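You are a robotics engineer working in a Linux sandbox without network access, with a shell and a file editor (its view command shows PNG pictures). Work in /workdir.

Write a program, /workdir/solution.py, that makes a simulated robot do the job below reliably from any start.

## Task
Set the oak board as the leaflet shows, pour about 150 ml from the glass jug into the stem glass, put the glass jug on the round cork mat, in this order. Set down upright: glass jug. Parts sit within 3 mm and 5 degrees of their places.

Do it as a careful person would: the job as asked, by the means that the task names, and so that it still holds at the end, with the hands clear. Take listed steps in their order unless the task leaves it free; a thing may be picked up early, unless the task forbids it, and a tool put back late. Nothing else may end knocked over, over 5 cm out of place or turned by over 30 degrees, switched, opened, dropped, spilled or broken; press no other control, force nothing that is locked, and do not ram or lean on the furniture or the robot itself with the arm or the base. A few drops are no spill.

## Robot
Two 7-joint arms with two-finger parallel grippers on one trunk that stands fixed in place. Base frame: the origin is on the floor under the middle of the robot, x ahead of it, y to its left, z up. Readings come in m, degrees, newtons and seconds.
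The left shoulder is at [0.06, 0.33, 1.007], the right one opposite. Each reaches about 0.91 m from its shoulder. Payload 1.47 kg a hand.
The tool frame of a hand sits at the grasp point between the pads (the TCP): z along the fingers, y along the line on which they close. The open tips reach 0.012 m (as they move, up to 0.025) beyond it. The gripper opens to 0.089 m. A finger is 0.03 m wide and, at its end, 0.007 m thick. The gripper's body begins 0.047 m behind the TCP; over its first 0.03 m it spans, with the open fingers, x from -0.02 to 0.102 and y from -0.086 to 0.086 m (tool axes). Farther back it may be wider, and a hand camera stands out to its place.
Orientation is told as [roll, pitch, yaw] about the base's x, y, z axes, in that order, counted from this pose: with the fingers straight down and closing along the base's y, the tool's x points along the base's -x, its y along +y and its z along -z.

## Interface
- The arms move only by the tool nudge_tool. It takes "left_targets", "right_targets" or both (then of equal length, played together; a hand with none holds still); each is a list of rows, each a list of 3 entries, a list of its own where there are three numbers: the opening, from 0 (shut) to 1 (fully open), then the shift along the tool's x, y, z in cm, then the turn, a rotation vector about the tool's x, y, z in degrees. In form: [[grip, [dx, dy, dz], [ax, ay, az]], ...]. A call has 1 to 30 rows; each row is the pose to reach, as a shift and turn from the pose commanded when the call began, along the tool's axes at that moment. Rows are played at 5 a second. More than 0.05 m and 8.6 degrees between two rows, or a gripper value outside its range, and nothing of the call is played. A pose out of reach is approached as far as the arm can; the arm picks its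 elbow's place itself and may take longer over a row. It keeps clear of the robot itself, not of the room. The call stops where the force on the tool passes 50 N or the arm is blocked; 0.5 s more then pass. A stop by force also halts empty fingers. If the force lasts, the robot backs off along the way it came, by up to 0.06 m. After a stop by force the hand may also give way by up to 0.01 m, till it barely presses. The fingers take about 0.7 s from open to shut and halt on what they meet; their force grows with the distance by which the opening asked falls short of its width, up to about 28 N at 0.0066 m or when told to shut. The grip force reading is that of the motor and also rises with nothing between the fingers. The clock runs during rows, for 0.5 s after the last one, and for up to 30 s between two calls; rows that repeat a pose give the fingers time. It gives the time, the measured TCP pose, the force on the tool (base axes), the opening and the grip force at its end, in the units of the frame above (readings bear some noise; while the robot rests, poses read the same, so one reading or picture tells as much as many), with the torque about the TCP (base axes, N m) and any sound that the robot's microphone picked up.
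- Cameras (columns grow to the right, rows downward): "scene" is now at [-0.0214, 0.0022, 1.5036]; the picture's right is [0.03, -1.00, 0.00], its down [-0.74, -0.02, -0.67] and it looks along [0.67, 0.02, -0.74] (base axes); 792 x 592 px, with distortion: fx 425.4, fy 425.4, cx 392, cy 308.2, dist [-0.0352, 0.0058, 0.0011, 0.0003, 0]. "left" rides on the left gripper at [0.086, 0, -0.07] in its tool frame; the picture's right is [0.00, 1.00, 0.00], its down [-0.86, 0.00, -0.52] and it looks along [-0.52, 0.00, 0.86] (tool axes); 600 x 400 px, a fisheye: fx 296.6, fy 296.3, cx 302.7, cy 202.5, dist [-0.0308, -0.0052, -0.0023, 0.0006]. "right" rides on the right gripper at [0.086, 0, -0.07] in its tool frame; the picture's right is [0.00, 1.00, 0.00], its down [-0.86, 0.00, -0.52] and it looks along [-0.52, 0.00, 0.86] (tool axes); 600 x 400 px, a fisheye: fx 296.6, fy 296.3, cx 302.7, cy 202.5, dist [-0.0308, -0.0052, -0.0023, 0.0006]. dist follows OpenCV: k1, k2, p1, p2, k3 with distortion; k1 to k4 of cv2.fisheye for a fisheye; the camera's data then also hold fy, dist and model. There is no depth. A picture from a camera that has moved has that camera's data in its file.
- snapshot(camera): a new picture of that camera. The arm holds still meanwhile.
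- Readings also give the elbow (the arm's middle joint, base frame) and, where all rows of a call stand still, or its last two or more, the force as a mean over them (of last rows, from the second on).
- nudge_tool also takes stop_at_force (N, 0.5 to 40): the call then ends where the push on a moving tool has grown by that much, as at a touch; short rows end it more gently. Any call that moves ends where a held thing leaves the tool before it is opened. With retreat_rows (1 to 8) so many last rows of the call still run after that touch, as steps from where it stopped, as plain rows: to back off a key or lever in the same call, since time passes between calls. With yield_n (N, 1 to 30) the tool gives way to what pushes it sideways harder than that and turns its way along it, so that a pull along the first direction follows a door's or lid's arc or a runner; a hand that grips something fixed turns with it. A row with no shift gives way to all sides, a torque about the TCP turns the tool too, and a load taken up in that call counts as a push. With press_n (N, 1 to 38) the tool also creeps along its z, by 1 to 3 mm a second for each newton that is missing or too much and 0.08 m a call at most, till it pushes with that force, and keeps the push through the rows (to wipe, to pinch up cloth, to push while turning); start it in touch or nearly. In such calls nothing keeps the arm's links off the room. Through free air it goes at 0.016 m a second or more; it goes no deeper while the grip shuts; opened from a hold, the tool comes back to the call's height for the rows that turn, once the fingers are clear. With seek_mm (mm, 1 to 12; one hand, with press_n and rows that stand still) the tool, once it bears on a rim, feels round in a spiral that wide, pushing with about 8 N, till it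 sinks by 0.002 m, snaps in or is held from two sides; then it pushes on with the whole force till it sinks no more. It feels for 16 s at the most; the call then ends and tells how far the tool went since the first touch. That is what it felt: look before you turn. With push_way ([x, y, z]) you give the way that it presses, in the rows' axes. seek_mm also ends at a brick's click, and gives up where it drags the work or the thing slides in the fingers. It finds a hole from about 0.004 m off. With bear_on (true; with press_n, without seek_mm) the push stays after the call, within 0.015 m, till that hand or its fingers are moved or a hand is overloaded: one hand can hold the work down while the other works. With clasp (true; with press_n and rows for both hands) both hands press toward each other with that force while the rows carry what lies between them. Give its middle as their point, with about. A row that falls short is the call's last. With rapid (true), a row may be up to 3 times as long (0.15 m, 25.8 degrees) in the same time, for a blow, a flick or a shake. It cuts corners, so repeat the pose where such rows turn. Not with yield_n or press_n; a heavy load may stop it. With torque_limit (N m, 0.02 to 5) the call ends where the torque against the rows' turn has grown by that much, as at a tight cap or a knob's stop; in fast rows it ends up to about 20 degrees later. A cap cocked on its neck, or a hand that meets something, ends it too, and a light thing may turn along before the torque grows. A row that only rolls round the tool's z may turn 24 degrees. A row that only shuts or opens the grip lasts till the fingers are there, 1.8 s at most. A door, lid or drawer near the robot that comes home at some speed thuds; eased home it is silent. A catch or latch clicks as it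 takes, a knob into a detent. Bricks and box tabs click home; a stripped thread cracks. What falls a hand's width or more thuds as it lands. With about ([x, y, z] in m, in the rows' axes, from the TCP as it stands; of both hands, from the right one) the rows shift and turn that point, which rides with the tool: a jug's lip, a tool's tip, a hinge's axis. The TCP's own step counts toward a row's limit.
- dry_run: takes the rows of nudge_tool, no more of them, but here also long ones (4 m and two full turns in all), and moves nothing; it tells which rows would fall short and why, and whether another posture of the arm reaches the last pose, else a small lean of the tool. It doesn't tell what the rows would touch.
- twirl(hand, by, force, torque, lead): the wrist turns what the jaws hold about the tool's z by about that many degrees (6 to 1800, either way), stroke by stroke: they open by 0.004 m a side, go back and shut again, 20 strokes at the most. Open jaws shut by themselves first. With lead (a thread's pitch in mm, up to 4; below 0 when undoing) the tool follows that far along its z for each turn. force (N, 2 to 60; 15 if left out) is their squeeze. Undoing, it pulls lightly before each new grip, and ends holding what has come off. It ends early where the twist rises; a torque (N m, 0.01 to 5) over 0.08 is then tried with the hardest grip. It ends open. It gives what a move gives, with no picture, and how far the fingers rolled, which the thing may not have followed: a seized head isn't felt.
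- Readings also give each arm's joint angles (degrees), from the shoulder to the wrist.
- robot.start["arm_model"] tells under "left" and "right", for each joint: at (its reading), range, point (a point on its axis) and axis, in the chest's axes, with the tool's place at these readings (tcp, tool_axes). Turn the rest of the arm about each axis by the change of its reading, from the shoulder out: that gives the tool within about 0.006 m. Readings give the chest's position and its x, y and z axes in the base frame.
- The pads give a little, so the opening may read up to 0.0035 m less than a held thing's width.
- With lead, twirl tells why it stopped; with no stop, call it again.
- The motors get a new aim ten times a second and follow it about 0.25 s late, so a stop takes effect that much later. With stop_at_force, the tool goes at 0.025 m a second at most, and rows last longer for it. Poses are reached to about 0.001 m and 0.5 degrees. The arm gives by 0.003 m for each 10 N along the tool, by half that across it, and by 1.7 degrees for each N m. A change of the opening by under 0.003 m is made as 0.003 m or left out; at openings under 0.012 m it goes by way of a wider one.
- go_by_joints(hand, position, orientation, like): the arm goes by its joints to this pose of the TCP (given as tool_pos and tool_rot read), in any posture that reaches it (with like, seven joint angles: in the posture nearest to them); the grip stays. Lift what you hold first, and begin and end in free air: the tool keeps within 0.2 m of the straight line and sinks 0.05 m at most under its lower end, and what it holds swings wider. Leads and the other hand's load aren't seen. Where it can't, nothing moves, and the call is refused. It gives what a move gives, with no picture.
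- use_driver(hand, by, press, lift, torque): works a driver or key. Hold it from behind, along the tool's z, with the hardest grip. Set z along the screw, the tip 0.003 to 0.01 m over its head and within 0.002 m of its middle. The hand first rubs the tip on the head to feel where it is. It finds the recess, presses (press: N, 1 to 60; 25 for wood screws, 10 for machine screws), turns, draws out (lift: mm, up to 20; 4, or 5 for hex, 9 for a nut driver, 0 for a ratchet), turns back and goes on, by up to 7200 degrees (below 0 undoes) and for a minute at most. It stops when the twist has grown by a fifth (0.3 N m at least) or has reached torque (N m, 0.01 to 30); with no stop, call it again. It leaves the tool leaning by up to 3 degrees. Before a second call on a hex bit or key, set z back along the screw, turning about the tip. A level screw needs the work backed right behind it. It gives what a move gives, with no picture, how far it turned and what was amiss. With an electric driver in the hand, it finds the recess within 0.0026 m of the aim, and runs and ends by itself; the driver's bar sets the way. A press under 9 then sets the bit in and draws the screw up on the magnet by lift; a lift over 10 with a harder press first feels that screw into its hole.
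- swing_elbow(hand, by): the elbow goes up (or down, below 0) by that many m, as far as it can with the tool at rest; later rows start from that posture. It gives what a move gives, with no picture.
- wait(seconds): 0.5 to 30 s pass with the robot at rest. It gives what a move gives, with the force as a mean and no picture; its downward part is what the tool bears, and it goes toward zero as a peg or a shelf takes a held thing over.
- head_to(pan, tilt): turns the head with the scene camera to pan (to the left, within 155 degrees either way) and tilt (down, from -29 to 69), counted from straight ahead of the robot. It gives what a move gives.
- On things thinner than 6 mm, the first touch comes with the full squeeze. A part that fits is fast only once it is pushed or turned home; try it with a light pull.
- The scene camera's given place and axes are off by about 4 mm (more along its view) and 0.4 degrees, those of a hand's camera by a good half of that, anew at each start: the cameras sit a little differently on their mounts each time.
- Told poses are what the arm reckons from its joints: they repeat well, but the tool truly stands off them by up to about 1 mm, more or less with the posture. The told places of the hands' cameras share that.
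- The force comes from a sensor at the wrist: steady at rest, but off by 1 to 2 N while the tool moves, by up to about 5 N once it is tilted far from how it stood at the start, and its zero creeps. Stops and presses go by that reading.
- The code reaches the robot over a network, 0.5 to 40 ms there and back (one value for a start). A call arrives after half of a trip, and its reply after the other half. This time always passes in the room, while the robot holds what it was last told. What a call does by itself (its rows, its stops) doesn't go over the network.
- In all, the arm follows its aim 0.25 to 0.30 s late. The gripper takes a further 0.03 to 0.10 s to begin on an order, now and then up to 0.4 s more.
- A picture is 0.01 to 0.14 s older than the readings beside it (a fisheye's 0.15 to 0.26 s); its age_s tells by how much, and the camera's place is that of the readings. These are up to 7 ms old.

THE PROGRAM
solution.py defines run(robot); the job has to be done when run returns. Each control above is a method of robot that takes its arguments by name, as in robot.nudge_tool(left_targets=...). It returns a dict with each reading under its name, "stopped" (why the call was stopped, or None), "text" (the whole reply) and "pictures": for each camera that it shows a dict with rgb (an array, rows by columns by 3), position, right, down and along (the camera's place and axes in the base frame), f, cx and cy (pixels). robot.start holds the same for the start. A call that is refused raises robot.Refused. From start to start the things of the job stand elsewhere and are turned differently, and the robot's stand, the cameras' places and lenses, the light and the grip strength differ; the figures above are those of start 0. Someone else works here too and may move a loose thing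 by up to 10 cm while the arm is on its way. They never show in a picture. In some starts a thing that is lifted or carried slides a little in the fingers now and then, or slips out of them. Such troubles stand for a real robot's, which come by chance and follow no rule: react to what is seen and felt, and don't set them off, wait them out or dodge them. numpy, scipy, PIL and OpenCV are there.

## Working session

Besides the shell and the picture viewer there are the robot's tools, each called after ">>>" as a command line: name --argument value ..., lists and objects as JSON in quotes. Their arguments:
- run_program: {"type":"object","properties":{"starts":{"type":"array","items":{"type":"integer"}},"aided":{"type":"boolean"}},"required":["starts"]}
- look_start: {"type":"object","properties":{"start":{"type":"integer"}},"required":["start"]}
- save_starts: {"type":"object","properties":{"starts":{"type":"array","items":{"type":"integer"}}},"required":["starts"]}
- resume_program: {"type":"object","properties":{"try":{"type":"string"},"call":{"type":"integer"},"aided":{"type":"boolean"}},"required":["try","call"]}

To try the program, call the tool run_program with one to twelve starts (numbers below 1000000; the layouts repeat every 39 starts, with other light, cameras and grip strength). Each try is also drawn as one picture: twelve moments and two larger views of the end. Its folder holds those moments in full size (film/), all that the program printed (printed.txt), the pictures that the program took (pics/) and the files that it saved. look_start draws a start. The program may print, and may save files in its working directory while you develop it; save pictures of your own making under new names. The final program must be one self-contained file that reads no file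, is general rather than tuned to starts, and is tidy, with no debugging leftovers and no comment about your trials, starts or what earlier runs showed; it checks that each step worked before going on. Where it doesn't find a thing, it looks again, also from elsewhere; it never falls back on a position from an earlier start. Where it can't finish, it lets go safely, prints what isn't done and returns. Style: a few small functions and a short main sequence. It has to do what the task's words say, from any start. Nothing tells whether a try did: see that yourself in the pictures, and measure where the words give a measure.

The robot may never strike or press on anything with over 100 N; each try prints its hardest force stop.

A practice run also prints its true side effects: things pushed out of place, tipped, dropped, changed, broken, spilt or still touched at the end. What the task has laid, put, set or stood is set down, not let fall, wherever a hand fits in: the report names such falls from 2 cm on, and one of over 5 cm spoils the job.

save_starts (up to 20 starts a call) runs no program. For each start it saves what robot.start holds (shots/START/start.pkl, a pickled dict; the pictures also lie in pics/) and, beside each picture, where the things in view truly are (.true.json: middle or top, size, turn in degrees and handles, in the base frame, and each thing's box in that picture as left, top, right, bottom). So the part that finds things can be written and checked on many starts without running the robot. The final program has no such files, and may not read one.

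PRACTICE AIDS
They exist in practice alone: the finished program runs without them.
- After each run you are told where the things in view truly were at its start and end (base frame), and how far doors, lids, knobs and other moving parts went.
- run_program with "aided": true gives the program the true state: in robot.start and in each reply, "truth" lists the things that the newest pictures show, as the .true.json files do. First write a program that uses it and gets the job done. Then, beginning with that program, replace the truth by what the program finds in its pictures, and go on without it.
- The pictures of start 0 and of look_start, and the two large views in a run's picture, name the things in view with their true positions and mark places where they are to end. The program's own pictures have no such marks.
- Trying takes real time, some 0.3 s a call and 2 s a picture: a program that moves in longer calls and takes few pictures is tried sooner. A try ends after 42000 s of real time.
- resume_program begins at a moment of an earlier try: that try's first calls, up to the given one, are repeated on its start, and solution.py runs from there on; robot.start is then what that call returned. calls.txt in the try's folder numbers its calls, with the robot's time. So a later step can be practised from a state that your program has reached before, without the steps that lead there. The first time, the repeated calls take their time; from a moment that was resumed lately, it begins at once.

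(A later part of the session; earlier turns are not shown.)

```bash
cd /workdir && cat src/10_geometry.py src/30_arm.py src/35_motion.py
```

```text
"""Set the smoothie board as its leaflet shows, pour 150 ml, put the jug on the cork mat.

Lengths are in metres. A pose is a 4 x 4 matrix in the base frame; most helpers take stacks of them.
"""
from collections import namedtuple
from copy import copy
from functools import partial
from itertools import product

import cv2
import numpy as np
from numpy.linalg import inv, norm
from scipy.optimize import least_squares
from scipy.spatial import cKDTree
from scipy.spatial.transform import Rotation


class Trouble(Exception):
    """A step did not work. The message tells what was seen or felt; stray is a thing that has to be looked for."""

    def __init__(self, message, stray=None):
        super().__init__(message)
        self.stray = stray


# ---------------------------------------------------------------- geometry

def pose(rotvec=(0, 0, 0), place=(0, 0, 0)):
    rotvec, place = np.broadcast_arrays(np.asarray(rotvec, float), np.asarray(place, float))
    out = np.zeros(place.shape[:-1] + (4, 4))
    out[..., :3, :3] = Rotation.from_rotvec(rotvec.reshape(-1, 3).copy()).as_matrix().reshape(place.shape + (3,))
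    out[..., :3, 3], out[..., 3, 3] = place, 1
    return out


def shift(x=0.0, y=0.0, z=0.0):
    return pose(place=np.stack(np.broadcast_arrays(x, y, z), -1))


def turn(axis, degrees):
    return pose(np.radians(degrees)[..., None] * np.eye(3)["xyz".index(axis)])


def rotvec_of(poses):
    return Rotation.from_matrix(poses[..., :3, :3].reshape(-1, 3, 3)).as_rotvec().reshape(poses.shape[:-2] + (3,))


def carry(poses, points):
    """Points given in the frames of poses, told in the outer frame."""
    return points @ np.swapaxes(poses[..., :3, :3], -1, -2) + poses[..., None, :3, 3]


def unit(v):
    return v / (norm(v, axis=-1, keepdims=True) + 1e-12)


def grid(*ranges):
    return [g.ravel() for g in np.meshgrid(*ranges, indexing="ij")]


def apart(a, b):
    """Distance and angle (degrees) between poses."""
    return norm(a[..., :3, 3] - b[..., :3, 3], axis=-1), np.degrees(norm(rotvec_of(inv(a) @ b), axis=-1))


def tilt_of(poses):
    return np.degrees(np.arccos(np.clip(poses[..., 2, 2], -1, 1)))


def upright(placed):
    """The pose, set straight by the least turn."""
    return pose(np.radians(tilt_of(placed)) * unit(np.cross(placed[:3, 2], (0, 0, 1))), placed[:3, 3]) @ pose(rotvec_of(placed))


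def steps(corners, length=0.02, angle=6.0):
    """Poses along straight legs through the corners, without the first corner."""
    out = []
    for a, b in zip(corners, corners[1:]):
        far, wide = apart(a, b)
        count = int(max(np.max(far) / length, np.max(wide) / angle)) + 1
        twist, way = rotvec_of(inv(a) @ b), b[..., :3, 3] - a[..., :3, 3]
        out += [pose(place=way * t) @ a @ pose(twist * t) for t in np.arange(1, count + 1) / count]
    return np.array(out)


def hand_turn(heading, pitch, flip=0):
    """Fingers toward the heading and pitched down; the camera is on top, or below with flip 180."""
    return turn("z", heading) @ turn("y", np.add(pitch, 90)) @ turn("z", np.add(flip, 180))


Solid = namedtuple("Solid", "pose half soft", defaults=[False])  # a soft one is only kept out of where that can be done


def distance(solid, points):
    """Signed distance to a box (three half sizes), a cylinder (radius, half height) or a ball (radius)."""
    local = (points - solid.pose[:3, 3]) @ solid.pose[:3, :3]
    folded = 4 - len(solid.half)
    local = np.concatenate([norm(local[..., :folded], axis=-1, keepdims=True), local[..., folded:]], -1)
    out = np.abs(local) - solid.half
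    return norm(np.maximum(out, 0), axis=-1) + np.minimum(out.max(-1), 0)


def clearance(solids, balls, enough=0.05):
    """Least gap between the solids and each set of balls (x, y, z, radius), counted up to enough."""
    flat = balls.reshape(-1, 4)
    gap = np.full(len(flat), enough)
    for solid in solids:
        offset = flat[:, :3] - solid.pose[:3, 3]
        near = np.einsum("ij,ij->i", offset, offset) < (norm(solid.half) + flat[:, 3] + enough) ** 2
        gap[near] = np.minimum(gap[near], distance(solid, flat[near, :3]) - flat[near, 3])
    return gap.reshape(balls.shape[:-1]).min(-1)


def as_solids(balls):
    return [Solid(pose(place=ball[:3]), ball[3:]) for ball in balls.reshape(-1, 4)]


def carry_balls(poses, balls):
    centres = carry(poses, balls[:, :3])
    return np.concatenate([centres, np.broadcast_to(balls[:, 3:], centres.shape[:-1] + (1,))], -1)


# ---------------------------------------------------------------- the arms

FULL_OPENING, SLACK, ROOM = 0.089, 0.012, 0.025  # slack: by how much the fingers open beyond a thing; room: kept on the way
LENS = shift(0.086, 0, -0.07) @ turn("y", -31.13) @ turn("z", 90)
EASY_JOINTS = np.radians([[-70, 110], [-60, 95], [-50, 50], [25, 160], [-130, 130], [-80, 165], [0, 0]])
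TRUNK = [Solid(shift(-0.1, 0, 1.1), (0.09, 0.5)), Solid(shift(-0.04, 0, 1.5), (0.1, 0.08)),
         Solid(shift(0.06, 0.33, 0.9), (0.085, 0.18)), Solid(shift(0.06, -0.33, 0.9), (0.085, 0.18))]


def tip_reach(opening):
    """How far the fingertips stand beyond the TCP; they swing on links 55 mm long."""
    return np.sqrt(0.055 ** 2 - (opening / 2 - 0.009) ** 2) - 0.03


def hand_balls(opening):
    """Balls that fill the fingers, their links, the body, the camera and the flange, in the tool frame."""
    y, z = opening / 2, tip_reach(opening)
    half = [(x, y + r, z - back, r) for back, r in ((0.003, 0.0035), (0.014, 0.0055), (0.025, 0.006), (0.036, 0.006))
            for x in (r - 0.016, 0, 0.016 - r)]
    half += [(0, y + 0.016, z - 0.052, 0.017), (0, 0.8 * y + 0.037, z - 0.072, 0.017), (0, y / 2 + 0.045, -0.08, 0.016),
             (0, 0.028, -0.069, 0.026), (0, 0.025, -0.1, 0.032)]
    middle = [(0, 0, -0.069, 0.026), (0.09, 0, -0.086, 0.026), (0.055, 0, -0.105, 0.016), (-0.04, 0, -0.098, 0.028),
              (0, 0, -0.14, 0.05), (0, 0, -0.2, 0.05), (0, 0, -0.25, 0.055)]
    return np.vstack([half, np.multiply(half, (1, -1, 1, 1)), middle])


class Chain:
    """Kinematics of one arm, for stacks of joint angles (radians)."""

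    def __init__(self, start, side):
        model = start["arm_model"][side]
        self.chest = pose(Rotation.from_matrix(np.transpose(start["chest axes"])).as_rotvec(), start["chest position"])
        self.zero, self.limits = np.radians(model["at"]), np.radians(model["range"])
        self.points, self.axes = np.array(model["point"]), unit(np.array(model["axis"]))
        self.tool = pose(Rotation.from_matrix(np.transpose(model["tool_axes"])).as_rotvec(), model["tcp"])
        self.samples = np.random.default_rng(0).uniform(*EASY_JOINTS.T, (40000, 7))
        self.index = cKDTree(self.key(self.forward(self.samples)[0]))

    @staticmethod
    def key(tools):
        return np.concatenate([tools[..., :3, 3] - 0.25 * tools[..., :3, 2], 0.2 * tools[..., :3, 2]], -1)

    def forward(self, q):
        """The tool's pose, and each joint's point and axis."""
        rot, origin = np.broadcast_to(self.chest[:3, :3], q.shape[:-1] + (3, 3)), self.chest[:3, 3]
        points, axes = [], []
        for j, (point, axis) in enumerate(zip(self.points, self.axes)):
            points.append(rot @ point + origin)
            axes.append(rot @ axis)
            angle, cross = (q[..., j] - self.zero[j])[..., None, None], np.cross(np.eye(3), axis)
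            rot = rot @ (np.eye(3) + np.sin(angle) * cross + (1 - np.cos(angle)) * (cross @ cross))
            origin = points[-1] - rot @ point
        frame = pose(place=origin)
        frame[..., :3, :3] = rot
        return frame @ self.tool, np.stack(points, -2), np.stack(axes, -2)

    def solve(self, q, goals, rounds=2):
        """The least change of q that reaches the goals, as the controller picks it, and whether it does."""
        for left in range(rounds, -1, -1):
            tools, points, axes = self.forward(q)
            miss = np.concatenate([goals[..., :3, 3] - tools[..., :3, 3], 0.3 * rotvec_of(goals @ inv(tools))], -1)
            if not left:
                return q, norm(miss, axis=-1) < 0.001
            rows = np.concatenate([np.cross(axes, tools[..., None, :3, 3] - points), 0.3 * axes], -1)
            step = (rows @ np.linalg.solve(np.swapaxes(rows, -1, -2) @ rows + 2e-5 * np.eye(6), miss[..., None]))[..., 0]
            q = q + step / np.maximum(1, np.abs(step).max(-1, keepdims=True) / 0.5)

    def postures(self, goals, count=10):
        """Several postures for each goal, and which of them reach it."""
        q = self.samples[self.index.query(self.key(goals), count)[1]]
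        tools, _, axes = self.forward(q)
        goals = goals[..., None, :, :]
        q[..., 6] = np.sum(rotvec_of(goals @ inv(tools)) * axes[..., 6, :], -1)
        q, reached = self.solve(q, goals, 7)
        return (q + np.pi) % (2 * np.pi) - np.pi, reached

    def follow(self, q, path):
        """The postures along a path of tool poses, and whether all of it is reached without a lurch."""
        trail, good = [q], True
        for goal in path:
            q, reached = self.solve(q, goal)
            good = good & reached & (np.abs(q - trail[-1]).max(-1) < 0.35)
            trail.append(q)
        return np.array(trail), good

    def strain(self, q):
        """How awkward a posture is: near a joint's end, stretched, or with the elbow swung far over."""
        room = np.degrees(np.minimum(q - self.limits[:, 0], self.limits[:, 1] - q).min(-1))
        room = np.minimum(room, np.degrees(q[..., 3]) - 24)
        return np.where(room < 4, np.inf, (np.maximum(0, 25 - room) / 18) ** 2 + 0.2 * q[..., 2] ** 2 + 0.05 * q[..., 4] ** 2)

    def balls(self, q):
        """Balls that fill the upper arm (the first two), the forearm and the wrist."""
        _, points, axes = self.forward(q)
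        shoulder, elbow, wrist = points[..., 1, :], points[..., 3, :], points[..., 5, :]
        bend = wrist + axes[..., 4, :] * 0.7 * np.sum((elbow - wrist) * axes[..., 4, :], -1, keepdims=True)
        centres = [(shoulder + points[..., 2, :]) / 2, elbow, bend, (2 * bend + wrist) / 3, (bend + 2 * wrist) / 3, wrist]
        radii = np.broadcast_to([[0.09], [0.095], [0.07], [0.06], [0.075], [0.075]], q.shape[:-1] + (6, 1))
        return np.concatenate([np.stack(centres, -2), radii], -1)



def finger_outline():
    """Edges of the open fingers that stand against the background in the hand's own picture."""
    edges = np.array([[(15, 50.9, 10.5), (15, 47.4, 10.5)], [(11, 44.4, 10.35), (-11, 44.4, 10.35)],
                      [(-15, 44.75, 8), (-15, 44.75, -22)], [(15, 52.1, 0), (15, 52.1, 10)],
                      [(15, 53.05, -22), (15, 53.05, -7)]])
    return Drawing([(*line(a / 1000, b / 1000, int(norm(b - a))), DARKER)
                    for a, b in [*edges, *edges[:, ::-1] * (1, -1, 1)]], faint=0.2)


class Arm:
    """One arm with its gripper and its camera."""

    def __init__(self, robot, side):
        self.robot, self.side, self.chain = robot, side, Chain(robot.start, side)
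        self.outward, self.dice = 1 if side == "left" else -1, np.random.default_rng(0)
        self.opening, self.held, self.hold, self.visited = FULL_OPENING, None, None, []
        self.read(robot.start)
        sight = View(robot.start["pictures"][side]), finger_outline()
        error, _ = align([sight], lambda x, *_: inv(LENS @ nudge_of(x)), [0.002] * 3 + [0.2] * 3, WIDE)
        self.lens = LENS @ nudge_of(error)

    def read(self, reply):
        turned = Rotation.from_euler("xyz", reply[f"{self.side}_tool_rot"], degrees=True)
        self.tool = pose(turned.as_rotvec(), reply[f"{self.side}_tool_pos"]) @ turn("y", 180)
        self.q, self.width = np.radians(reply[f"{self.side}_joint angles"]), reply[f"{self.side}_width"]
        self.squeeze, stopped = reply[f"{self.side}_finger_force"], reply.get("stopped")
        if self.held and ("left the tool" in (stopped or "") or self.width < 0.003):
            lost, self.held = self.held, None
            lost.pose = self.tool @ self.hold
            raise Trouble(f"the {lost.name} slipped out of the hand", lost)
        return stopped

    def wait(self):
        """Come to rest. Gives the force of the grip."""
        self.read(self.robot.wait(seconds=0.5))
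        return self.squeeze

    def play(self, path, **options):
        """Run through the poses, five a second. Tells why it stopped, if it did."""
        for first in range(0, len(path), 30):
            rows = [[min(self.opening / FULL_OPENING, 1), list(100 * step[:3, 3]), list(np.degrees(rotvec_of(step)))]
                    for step in inv(self.tool) @ path[first:first + 30]]
            stopped = self.read(self.robot.nudge_tool(**{f"{self.side}_targets": rows}, **options))
            if stopped or apart(self.tool, path[:first + 30][-1])[0] > 0.008:
                return stopped or "out of reach"

    def move(self, *corners, length=0.02, angle=6.0, **options):
        """Go in straight legs through free air and come to rest."""
        stopped = self.play([*steps([self.tool, *corners], length, angle), corners[-1], corners[-1]], **options)
        far, wide = apart(self.tool, corners[-1])
        if stopped or far > 0.005 or wide > 3:
            raise Trouble(f"the {self.side} hand fell {1000 * far:.0f} mm and {wide:.0f} degrees short ({stopped})")

    def grip(self, opening):
        self.opening = opening
        self.play([self.tool] * 3)

    def close_on(self, thing, width, grasp):
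        """Grip a thing; a soft one step by step, until the fingers just feel it. The pads centre it between them."""
        for squeeze, enough in zip(thing.squeezes, np.linspace(0.65, 0.2, len(thing.squeezes))):
            self.grip(max(0, width - squeeze))
            if np.mean([self.wait() for _ in range(3)]) > enough and abs(self.width - width) < 0.002 + width / 10:
                off = inv(self.tool) @ thing.pose @ grasp
                self.held, self.hold = thing, pose(rotvec_of(off) * (0, 1, 0), off[:3, 3] * (1, 0, 1)) @ inv(grasp)
                return
            self.grip(max(width, self.width) + self.dice.uniform(0.005, SLACK))
        raise Trouble(f"the fingers did not find the {thing.name}")

    def foot(self):
        return (self.tool @ self.hold)[:3, 3]

    def steer(self, foot, length=0.002, **options):
        """Shift the held thing so that its foot comes to that point. Gives how far above that it ends."""
        goal = pose(place=foot - self.foot()) @ self.tool
        self.play(steps([self.tool, goal], length), **options)
        self.wait()
        return self.foot()[2] - foot[2]

    def load(self):
        return carry_balls(self.hold, self.held.balls()) if self.held else np.zeros((0, 4))

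    def balls(self, q, hand=None):
        hand = np.vstack([hand_balls(self.width), self.load()]) if hand is None else hand
        return np.concatenate([self.chain.balls(q), carry_balls(self.chain.forward(q)[0], hand)], -2)

    def solids(self):
        hand = hand_balls(self.width)
        rough = np.vstack([(0, 0, 0, 0.02 + self.width / 2), hand[hand[:, 3] > 0.01] + (0, 0, 0, 0.008), self.load()])
        return as_solids(self.balls(self.q, rough))

    def gap(self, q, solids, hand=None):
        balls = self.balls(q, hand)
        return np.minimum(clearance(solids, balls), clearance(TRUNK, balls[..., 2:, :]))

    def leg_gap(self, a, b, solids):
        """The least gap on joint moves from a to b; negative where the tool strays further than the robot lets it."""
        share = np.linspace(0, 1, 28)[:, None, None]
        trail = a + (b - a) * share
        if not trail.size:
            return np.zeros(0)
        places = self.chain.forward(trail)[0][..., :3, 3]
        stray = norm(places - places[0] - (places[-1] - places[0]) * share, axis=-1).max(0)
        sink = places[[0, -1], :, 2].min(0) - places[..., 2].min(0)
        return np.where((stray < 0.18) & (sink < 0.04), self.gap(trail, solids).min(0), -1)

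    def route(self, q, solids, wary):
        """Postures that lead to q by joint moves well clear of the solids (if wary, of the soft ones too), or None."""
        ends = np.array([self.q, q])
        balls = self.balls(ends)
        solids = [solid for solid in solids if not solid.soft or wary and clearance([solid], balls).min() > ROOM]
        margin = min(ROOM, *self.gap(ends, solids) - 0.003)
        if self.leg_gap(self.q, q[None], solids)[0] > margin:
            return [q]
        for spread in (0.15, 0.25, 0.35, 0.5, 0.7, 0.7):
            vias = self.q + (q - self.q) * self.dice.uniform(0, 1, (100, 1)) + self.dice.normal(0, spread, (100, 7))
            vias = np.vstack([vias, *self.visited[-6:]])
            vias = vias[np.isfinite(self.chain.strain(vias)) & (self.gap(vias, solids) > margin)]
            a, b = grid(np.flatnonzero(self.leg_gap(self.q, vias, solids) > margin), np.flatnonzero(self.leg_gap(vias, q, solids) > margin))
            length = norm(vias[a] - self.q, axis=1) + norm(vias[b] - vias[a], axis=1) + norm(q - vias[b], axis=1) + 2 * (a != b)
            pairs = np.column_stack([a, b])[np.argsort(length)[:100]]
            pairs = pairs[self.leg_gap(vias[pairs[:, 0]], vias[pairs[:, 1]], solids) > margin]
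            if len(pairs):
                return [*vias[list(dict.fromkeys(pairs[0]))], q]

    def swing(self, q, splits=3):
        """One joint move; what the robot refuses as a whole is asked for in halves."""
        goal = self.chain.forward(q)[0]
        angles = Rotation.from_rotvec(rotvec_of(goal @ turn("y", 180))).as_euler("xyz", degrees=True)
        try:
            stopped = self.read(self.robot.go_by_joints(hand=self.side, position=list(goal[:3, 3]),
                                                        orientation=list(angles), like=list(np.degrees(q))))
        except self.robot.Refused as refusal:
            stopped = self.swing((self.q + q) / 2, splits - 1) or self.swing(q, splits - 1) if splits else refusal
        if stopped:
            raise Trouble(f"the {self.side} arm did not get there ({stopped})")

    def jump(self, postures, solids):
        """Go to the first of the postures to which there is a free way."""
        route = next(filter(None, (self.route(q, solids, wary) for q in postures for wary in (True, False))), None)
        if route is None:
            raise Trouble(f"no free way for the {self.side} arm")
        for q in route:
            self.visited.append(self.q)
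            self.swing(q)
        self.wait()

    def reach(self, goals, solids, cost=0.0):
        """Go to whichever of the goals comes easiest."""
        q, reached = self.chain.postures(goals, 4)
        cost = np.reshape(cost, (-1, 1)) + self.chain.strain(q) + 0.4 * np.abs(q - self.q).max(-1)
        able = reached & np.isfinite(cost)
        hard = [solid for solid in solids if not solid.soft]
        able[able] = self.gap(q[able], hard) > ROOM + 0.005
        q, cost = q[able], cost[able] + 3 * (self.gap(q[able], solids) < ROOM + 0.005)
        some = np.argsort(cost)[np.unique(np.int32(np.linspace(0, 1, 60, endpoint=False)[:len(q)] ** 2 * len(q)))]
        blocked = self.leg_gap(self.q, q[some], hard) < ROOM
        self.jump([*q[some[np.argsort(cost[some] + 1.5 * blocked)[:9:3]]], *q[some[~blocked][:1]]], solids)

    def rest(self, solids):
        goals = shift(0.45, 0.5 * self.outward, 1.1) @ hand_turn(np.arange(0, 360, 45), 90)
        if not self.held and apart(self.tool, goals[0])[0] > 0.02:
            self.reach(goals, solids)

    def mask(self, view):
        balls = np.vstack([carry_balls(self.tool, hand_balls(self.width)), self.chain.balls(self.q)])
        for part in np.split(balls, [12, 14, 17, 29, 31, *range(34, len(balls))]):
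            view.hide(part)

    def look(self):
        view = View(self.robot.snapshot(camera=self.side)["pictures"][self.side])
        view.pose = self.tool @ self.lens
        self.mask(view)
        return view

    def peek(self, spot, reach, elevation, solids, across=()):
        """A picture of the spot from about that distance and elevation, with little in the way, and across those directions."""
        heading, higher, further, roll = grid(np.arange(-120, 121, 15), (0, 12, 24), (1, 1.35, 1.8, 2.4), (0, 90, 180, 270))
        cameras = pose(place=spot) @ hand_turn(heading, elevation + higher, roll) @ shift(z=-reach * further)
        sights = cameras[:, :3, 2]
        lines = np.insert(spot - sights[:, None] * np.arange(0.02, 0.2, 0.015)[:, None], 3, 0.02, 2)
        tall = [solid for solid in solids if not solid.soft and distance(solid, spot) > 0 and solid.pose[2, 3] > TABLE + 0.015]
        hidden = clearance(tall, lines[:, :, None]) < 0
        alike = sum(np.abs(sights @ unit(direction)) ** 3 for direction in across)
        tools = cameras @ turn("x", -6) @ inv(LENS)
        low = tools[:, 2, 3] < 2 * spot[2] - TABLE + 0.02
        self.reach(tools, solids, higher / 20 + 2 * further + np.minimum(0.6 * hidden.sum(1), 3) + 5 * alike + low + self.dice.uniform(0, 0.5, len(low)))
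        return self.look()
```

```bash
cd /workdir && cat src/50_plan.py src/60_job.py
```

```text
# ---------------------------------------------------------------- choosing grips and ways

SPINS = turn("z", np.arange(0, 360, 15))
BACK, RISE, LIFT = shift(z=-0.06), shift(z=0.07), shift(z=0.12)
Plan = namedtuple("Plan", "cost arm width placed grasp posture")


def way_in(grasps):
    """From above, along the fingers to the grasps, then straight up. Setting down goes the other way."""
    return np.concatenate([[RISE @ grasps @ BACK], steps([RISE @ grasps @ BACK, grasps @ BACK, grasps, LIFT @ grasps], 0.031)])


def way_over(start, end):
    """The corners of a way over the top of all that stands on the board."""
    start, end = np.broadcast_arrays(start, end)
    return [start, *(shift(z=TABLE + 0.31 - low[..., 2, 3]) @ low for low in (start, end)), end]


def appraise(table, arm, thing, width, paths, posture=None):
    """What each path costs (infinite if the arm can't follow it freely), and the posture to begin it in."""
    floor, uprights = table.floor(), table.uprights(thing)
    hand = np.vstack([hand_balls(width)[np.r_[:9, 17:26]], hand_balls(width + SLACK)])
    hand[:, 3] += 0.005 * (hand[:, 3] > 0.02)
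    cost, starts, live = np.zeros(paths.shape[1]), np.zeros((paths.shape[1], 7)), np.arange(paths.shape[1])
    for step in np.argsort(paths[:, 0, 2, 3]):
        balls = carry_balls(paths[step, live], hand)
        gap = np.where(clearance(floor, balls, 0.002) > 0.001, clearance(uprights, balls), 0)
        cost[live] = np.maximum(cost[live], (0.03 if step in (0, len(paths) - 1) else 0.012) / np.maximum(gap, 1e-6))
        live = live[gap > 0.003]
    out = np.full(len(cost), np.inf)
    if len(live):
        if posture is None:
            q, reached = arm.chain.postures(paths[0, live], 3)
            posture = q[np.arange(len(q)), np.argmin(np.where(reached, arm.chain.strain(q), np.inf), 1)]
        starts[live] = posture
        trail, good = arm.chain.follow(starts[live], paths[:, live])
        good &= arm.gap(trail[::2], floor + uprights, hand[-3:]).min(0) > 0.02
        out[live] = np.where(good, cost[live] + arm.chain.strain(trail).max(0), np.inf)
    return out + arm.dice.uniform(0, 0.7 * table.setbacks, len(out)), starts  # after setbacks, other ways get their turn


def carrying(table, thing, arm, width, grasps, placed, tools):
    """What it costs to carry a thing upright to paths of tool poses (steps by grasps by choices) and along them,
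    from where it is placed, or else from where the hand is."""
    first = arm.tool[None, None, None] if placed is None else way_in(placed @ grasps[:, None])
    paths = np.concatenate([first + 0 * tools[0], steps(way_over(first[-1], tools[0]), 0.03, 8), tools])
    cost, _ = appraise(table, arm, thing, width, paths.reshape(len(paths), -1, 4, 4), arm.q if placed is None else None)
    return cost.reshape(len(grasps), -1)


def stand_off(thing, width, grasps):
    """How far over the floor of its hole a thing has to be let go, since the fingers don't fit in."""
    balls = carry_balls(grasps, hand_balls(width))
    return np.clip(HOLE_DEPTH + 0.002 - (balls[..., 2] - balls[..., 3]).min(-1), 0.002, thing.drop)


def setting_down(table, thing, goals, arm, width, grasps, placed=None):
    """For each grasp and goal: what it costs to set the thing down so, and the posture to begin that in."""
    drops = stand_off(thing, width, grasps)[:, None]
    tools = shift(z=drops) @ goals @ grasps[:, None]
    across = 2 * np.maximum(0, 0.2 + arm.outward * tools[..., 1, 2])  # the other hand needs room to watch
    if thing.level:
        return across + carrying(table, thing, arm, width, grasps, placed, way_in(tools)[::-1]), None
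    tools = tools.reshape(-1, 4, 4)
    _, first, back = np.unique(np.round(tools * 2000).astype(int), axis=0, return_index=True, return_inverse=True)
    cost, starts = appraise(table, arm, thing, width, way_in(tools[first])[::-1])
    back = back.reshape(len(grasps), -1)
    return across + cost[back] + 150 * drops, starts[back]


def pour_poses(glass, headings, tilts):
    """The jug at these tilts, with its lip over the glass."""
    back, up = np.interp(tilts, (0, 30), (0.06, 0.008)), np.interp(tilts, (30, 45, 60, 85), (0.065, 0.042, 0.029, 0.018))
    tipped = shift(-back, 0, glass.height + up) @ turn("y", tilts) @ shift(-0.045, 0, -Jug.height)
    return pose(place=glass.pose[:3, 3]) @ turn("z", headings) @ tipped[:, None]


def pouring(table, arm, width, grasps, placed=None):
    """For each grasp and heading of the spout: what it costs to pour so and go on to the cork mat, and the heading."""
    jug, headings = table.jug, np.arange(0, 360, 15)
    jugs = pour_poses(table.glass, headings, np.arange(0, 90, 6))
    gap = clearance(table.uprights(jug, table.glass), carry_balls(jugs, jug.balls())).min(0)
    free, steady = gap > 0.008, (np.abs(grasps[:, 1, 1]) < 0.4) & (grasps[:, 2, 2] > -0.55)  # else it swings between the pads
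    cost = np.full((len(grasps), free.sum()), np.inf)
    if free.any() and steady.any():
        last = setting_down(table, jug, table.cork.seat(jug) @ SPINS, arm, width, grasps[steady], placed)[0].min(1, keepdims=True)
        tools = jugs[:, None, free] @ grasps[steady, None]
        cost[steady] = carrying(table, jug, arm, width, grasps[steady], placed, tools) + 0.012 / gap[free] + 0.3 * last
    return cost, headings[free]


def grasps_of(thing, placed, hold):
    """The grips from all sides, one of them the top side, without those where the hand meets the thing itself."""
    top = turn("z", np.degrees(np.arctan2(*-placed[2, 1::-1])) * (tilt_of(placed) > 5))
    grasps = (top @ SPINS[:, None] @ hold.tools).reshape(-1, 4, 4)
    free = clearance(thing.body, carry_balls(grasps, hand_balls(hold.width))) > -0.001
    for back in (0, 0.015, 0.03):
        free &= clearance(thing.body, carry_balls(grasps @ shift(z=-back), hand_balls(hold.width + SLACK))) > 0.002
    return grasps[free]


def plan_pick(table, thing, lying, afterwards, makeshifts=()):
    """The best way to take the thing from where it is lying; afterwards tells what the rest then costs."""
    best = Plan(np.inf, *[None] * 5)
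    near = table.nearest(lying[:3, 3])
    for arm, hold in product((near, table.other(near)), (*thing.holds, *makeshifts)):
        for placed in lying @ thing.ends:
            grasps = grasps_of(thing, placed, hold)
            cost, starts = appraise(table, arm, thing, hold.width, way_in(placed @ grasps))
            cost += 1.5 * (hold is not thing.holds[0])
            able = np.flatnonzero(cost < best.cost)
            if len(able):
                cost[able] += afterwards(arm, hold.width, grasps[able], placed)[0].min(1)
                i = np.argmin(cost)
                best = min(best, Plan(cost[i], arm, hold.width, placed, grasps[i], starts[i]), key=lambda plan: plan.cost)
        if best.cost < 4:
            break
    return best


def plan_guiding(table, thing, sides, goal):
    """How to take a standing thing at its top from one of those sides and move it to the goal, or part of the way; and the steps of that."""
    grasps, near = (turn("z", sides)[:, None] @ thing.top.tools).reshape(-1, 4, 4), table.nearest(thing.pose[:3, 3])
    whole = np.array([thing.pose, *steps([thing.pose, goal], angle=5)])
    for part, arm in product((1, 2, 4), (near, table.other(near))):
        way = whole[:1 + max(1, len(whole) // part)]
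        tools = way[:, None] @ grasps
        cost, starts = appraise(table, arm, thing, thing.top.width, np.concatenate([way_in(tools[0])[:-4], tools, way_in(tools[-1])[-5::-1]]))
        i = np.argmin(cost)
        if np.isfinite(cost[i]):
            return Plan(cost[i], arm, thing.top.width, thing.pose, grasps[i], starts[i]), inv(thing.pose) @ way
    raise Trouble(f"no way to the top of the {thing.name}")


# ---------------------------------------------------------------- handling

HOPS = turn("z", 137.5 * np.arange(16)) @ shift(0.00045 * np.arange(16) ** 0.5)  # a spiral round the aim


def seize(table, thing, plan):
    """Go up to the thing, see that it is still there, and grip it."""
    arm, thing.pose = plan.arm, plan.placed
    table.rest(table.other(arm))
    arm.jump([plan.posture], table.solids(arm))
    arm.grip(plan.width + SLACK)
    arm.move(thing.pose @ plan.grasp @ BACK, stop_at_force=6)
    arm.wait()
    before, views = arm.tool, [arm.look()]
    if not table.follow(thing, views, 0.3 * LEVEL) and not table.board.takes(thing):
        raise Trouble(f"the {thing.name} is no longer where it was", thing)
    table.review(views, thing)
    try:
        arm.move(thing.pose @ plan.grasp, length=0.005, stop_at_force=5)
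        arm.close_on(thing, plan.width, plan.grasp)
    except Trouble:
        arm.move(before, length=0.008)
        raise


def take(table, thing, plan):
    """Grip the thing and lift it; of a softly held one, see that it comes along."""
    arm = plan.arm
    seize(table, thing, plan)
    arm.move(shift(z=0.015) @ arm.tool, length=0.004)
    if arm.opening:
        seen, _ = thing.best_fit([arm.look()], (arm.tool @ arm.hold, thing.pose), 0.3)
        if thing.middle(seen)[2] < thing.middle(thing.pose)[2] + 0.006:
            let_go(arm, thing.pose)
            raise Trouble(f"the {thing.name} did not come along")
    arm.move(LIFT @ thing.pose @ plan.grasp, length=0.012)


def bring(table, arm, goals):
    """Carry the held thing over the goal that comes easiest, and give that; None if the arm reaches none."""
    cost, postures = setting_down(table, arm.held, goals, arm, arm.width, inv(arm.hold)[None])
    best = np.argmin(cost)
    if np.isinf(cost.min()):
        return None
    table.rest(table.other(arm))
    if arm.held.level:
        arm.move(*way_over(arm.tool, LIFT @ goals[best] @ inv(arm.hold)), length=0.012, angle=3)
    else:
        arm.jump(postures[:, best], table.solids(arm))
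    return goals[best]


def hover(arm, goal, height):
    arm.move(shift(z=height) @ goal @ inv(arm.hold), length=0.012, stop_at_force=5)
    arm.wait()


def aim(table, arm, goal, base):
    """Come down over the goal with the hand's camera on the base. Gives the error of that hand."""
    views = []
    for height in (0.11, 0.075, 0.04):
        hover(arm, goal, height)
        views.append(arm.look())
    return table.anchor(views, base)


def dip(arm, watch, mouth):
    """Lower the held part some way into its hole. Tells whether it went in.
    A firmly held part stops the hand where it meets the rim; a softly held one slides up in the fingers."""
    arm.steer(np.r_[mouth[:2], max(mouth[2], arm.foot()[2]) + 0.003])
    for depth in (0.003, 0.009):
        arm.steer(mouth - (0, 0, depth), 0.0008, stop_at_force=2.5)
        if arm.opening:
            watch.has_slid()
        if arm.foot()[2] > mouth[2] - 0.7 * depth:
            return False
    return True


def enter_hole(arm, watch, goal):
    """Find the hole by dips close round the aim. A softly held part has to be in sight for that."""
    for _ in range(2 if watch else 0):
        hover(arm, goal, HOLE_DEPTH + 0.012)
        watch.has_slid()
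    mouths = (goal @ shift(z=HOLE_DEPTH) @ HOPS)[:, :3, 3]
    return (not arm.opening or watch.shown) and any(dip(arm, watch, mouth) for mouth in mouths)


def release(arm, goal):
    """Lower the held thing until it bears, and let go. A firm grip feels that; a soft one lets it slide."""
    foot = np.r_[arm.foot()[:2], goal[2, 3] + stand_off(arm.held, arm.width, inv(arm.hold))]
    beyond = 0.001 if arm.opening else 0.03
    if all(arm.steer(foot - (0, 0, beyond), 0.0012, stop_at_force=force) > beyond + short for force, short in ((2, 0.003), (3, 0.02))):
        raise Trouble(f"the {arm.held.name} does not go down")
    let_go(arm, goal)


def let_go(arm, placed):
    """Open the fingers, first only so far that they still keep the thing from toppling, and draw back.
    If it has sagged between them, they go down to where they took it, lest it hang on them."""
    arm.held.pose, arm.held, width = placed, None, arm.width
    sag = 0 if arm.opening else arm.foot()[2] - placed[2, 3]
    arm.grip(width + 0.005)
    if sag > 0.003:
        arm.steer(arm.foot() - (0, 0, sag), stop_at_force=3)
    for _ in range(3):
        arm.wait()
    arm.grip(width + SLACK)
    arm.move(arm.tool @ BACK, length=0.008)
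    arm.move(RISE @ arm.tool)
    arm.grip(FULL_OPENING)


def set_down(table, arm, goals, base=None):
    """Set the held thing down at one of the goals; precisely, if they lie on a base. Tells whether that worked."""
    for slack in (0.005, 0.007, 0.01, 0.015):
        goal = bring(table, arm, goals)
        if goal is None:
            break
        error = aim(table, arm, goal, base)
        hover(arm, error @ goal, 0.04)
        watch = arm.held.props and Watch(table, arm, base, error)
        slid = watch and watch.has_slid(slack)
        ready = not slid and (base is not table.board or arm.held.drop or enter_hole(arm, watch, error @ goal))
        table.rest(table.other(arm))
        if ready:
            release(arm, error @ goal)
            return True
        arm.move(shift(z=0.09) @ arm.tool, length=0.012)
        if not slid:
            break
    return False


def put_aside(table, arm):
    """Set the held thing down on a free spot or where it was; if it hangs so that nothing else will do, a little aslant."""
    spots, across = (*table.parking(arm.held), arm.held.pose), np.radians(arm.hold[1, :3])
    if not any(set_down(table, arm, spot @ SPINS @ pose(slant * across)) for slant in (0, 5, -5, 10, -10) for spot in spots):
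        raise Trouble(f"no place to put the {arm.held.name} aside")


def fetch(table, thing, afterwards):
    """Take the thing so that the rest can be done. Where it lies badly for that, only set it down in a better way."""
    plan = plan_pick(table, thing, thing.pose, afterwards)
    if plan.arm:
        return take(table, thing, plan)
    for spot in table.parking(thing):
        if plan_pick(table, thing, spot, afterwards).cost < 8:
            goals = spot[None] if thing is table.jug else spot @ SPINS
            plan = plan_pick(table, thing, thing.pose, partial(setting_down, table, thing, goals), thing.makeshifts)
            if plan.arm:
                take(table, thing, plan)
                return set_down(table, plan.arm, goals)
    raise Trouble(f"no way to take the {thing.name}")


def guide(table, thing, sides, goal):
    """Take a thing that stands in its hole at the top, from one of those sides, and move it toward the goal."""
    plan, way = plan_guiding(table, thing, sides, goal)
    seize(table, thing, plan)
    plan.arm.move(*(thing.pose @ way @ inv(thing.pose) @ plan.arm.tool), length=0.002)
    let_go(plan.arm, thing.pose @ way[-1])


# ---------------------------------------------------------------- the job

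PORTION, ROUNDS, SETBACKS = 150, 40, 10  # millilitres; the most rounds and setbacks for one step


def put(table, thing, base):
    """One round of putting a thing at its place. Tells whether it is seen to be there."""
    arm = table.holder(thing)
    if arm and not set_down(table, arm, base.seat(thing) @ SPINS, base):
        put_aside(table, arm)
    table.inspect(thing, base)
    if base.seats(thing):
        return True
    seat = base.seat(thing)
    if isinstance(thing, Straw) and base.takes(thing):  # it leans in its hole: stand it on its foot
        sides = table.arms[0].dice.uniform(0, 360, 14)
        guide(table, thing, sides, pose(rotvec_of(upright(thing.pose)), seat[:3, 3] - (0, 0, 0.0015)))
    else:
        fetch(table, thing, partial(setting_down, table, thing, seat @ SPINS))


def face(table, scoop):
    """One round of setting the scoop and turning it in its hole, from above, until it opens to the front."""
    if not put(table, scoop, table.board):
        return False
    wrong = np.degrees(rotvec_of(inv(scoop.pose) @ table.board.seat(scoop))[2])
    if abs(wrong) < 3:
        return True
    guide(table, scoop, (-15, 0, 15, 165, 180, 195), scoop.pose @ turn("z", wrong))


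def pour(table):
    """One round of pouring. Tells whether enough is in the glass."""
    jug, glass, arm = table.jug, table.glass, table.holder(table.jug)
    if not table.board.takes(glass):
        raise Trouble("the glass is not in its place", glass)
    if not arm:
        table.inspect(jug)
        fetch(table, jug, partial(pouring, table))
        return False
    cost, headings = pouring(table, arm, arm.width, inv(arm.hold)[None])
    if np.isinf(cost.min()):
        return put_aside(table, arm)

    def tools(tilts):
        return pour_poses(glass, headings[np.argmin(cost)], tilts)[:, 0] @ inv(arm.hold)

    watcher = table.other(arm)
    table.rest(watcher)
    arm.move(*way_over(arm.tool, tools([0])[0]), length=0.012, angle=3)
    swept = carry_balls(tools([30, 60, 90]), np.vstack([hand_balls(arm.width)[-7:], arm.load()]))
    view = watcher.peek(glass.pose[:3, 3] + (0, 0, 0.125), 0.19, 12, table.solids(watcher) + as_solids(swept))
    if not table.follow(glass, [view], 0.2 * LEVEL):
        table.inspect(glass)
        return False
    jug.shape = jug.drained
    return tip(arm, tools, lambda: glass.filling(watcher.look()))


def tip(arm, tools, filling):
    """Tip the jug until the portion is in the glass, then right it. A stream that dries up comes back
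    in a gush, so the jug keeps turning all the time."""
    tilt, lacking = 0, PORTION - filling()
    try:
        while lacking > 9 and tilt < 92:
            tilt, before = max(40, tilt + 0.7), tilt
            stopped = arm.play(tools(np.linspace(before, tilt, 2 + int(tilt - before) // 2)[1:]))
            if stopped:
                raise Trouble(f"the jug can't be tipped ({stopped})")
            lacking = PORTION - filling()
    finally:
        if arm.held:
            arm.play(tools(np.linspace(tilt, 0, 25)[1:]))
    poured = filling()
    print(f"{poured:.0f} ml are in the glass.")
    return poured > PORTION - 20


def recover(table, stray):
    """Lift the hands clear, and look for what has strayed."""
    for arm in table.arms:
        if arm.tool[2, 3] < TABLE + 0.2:
            arm.play(steps([arm.tool, shift(z=TABLE + 0.21 - arm.tool[2, 3]) @ arm.tool], 0.01))
        if not arm.held and arm.opening < FULL_OPENING:
            arm.grip(FULL_OPENING)
    if stray in table.parts and table.board.takes(stray):
        table.inspect(stray, table.board)
    elif stray:
        table.seek(stray)
    if stray is table.jug:
        table.inspect(stray)


def persist(table, step):
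    """Repeat a step until it is done. Tells whether it is."""
    last, table.setbacks = None, 0
    for _ in range(ROUNDS):
        try:
            if last:
                recover(table, getattr(last, "stray", None))
            if step():
                return True
            last = None
        except (Trouble, table.robot.Refused) as trouble:
            print(f"Trouble: {trouble}")
            last, table.setbacks = trouble, table.setbacks + 1
        if table.setbacks == SETBACKS:
            break
    return False


def clear_hands(table):
    """Set down whatever is still held, and take the arms out of the way."""
    for arm in table.arms:
        if arm.held:
            put_aside(table, arm)
    table.rest()
    return True


def run(robot):
    table = Table(robot)
    job = {"find everything": table.survey,
           **{f"set the {part.name}": partial(put, table, part, table.board) for part in table.parts},
           "pour 150 ml": partial(pour, table),
           "put the jug on the cork mat": partial(put, table, table.jug, table.cork),
           "see that the straws still stand": lambda: all(put(table, straw, table.board) for straw in table.parts[-2:])}
    job["set the scoop"] = partial(face, table, table.scoop)
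    while job and persist(table, next(iter(job.values()))):
        del job[next(iter(job))]
    persist(table, partial(clear_hands, table))
    print("Not done: " + ", ".join(job) if job else "Done.")
```

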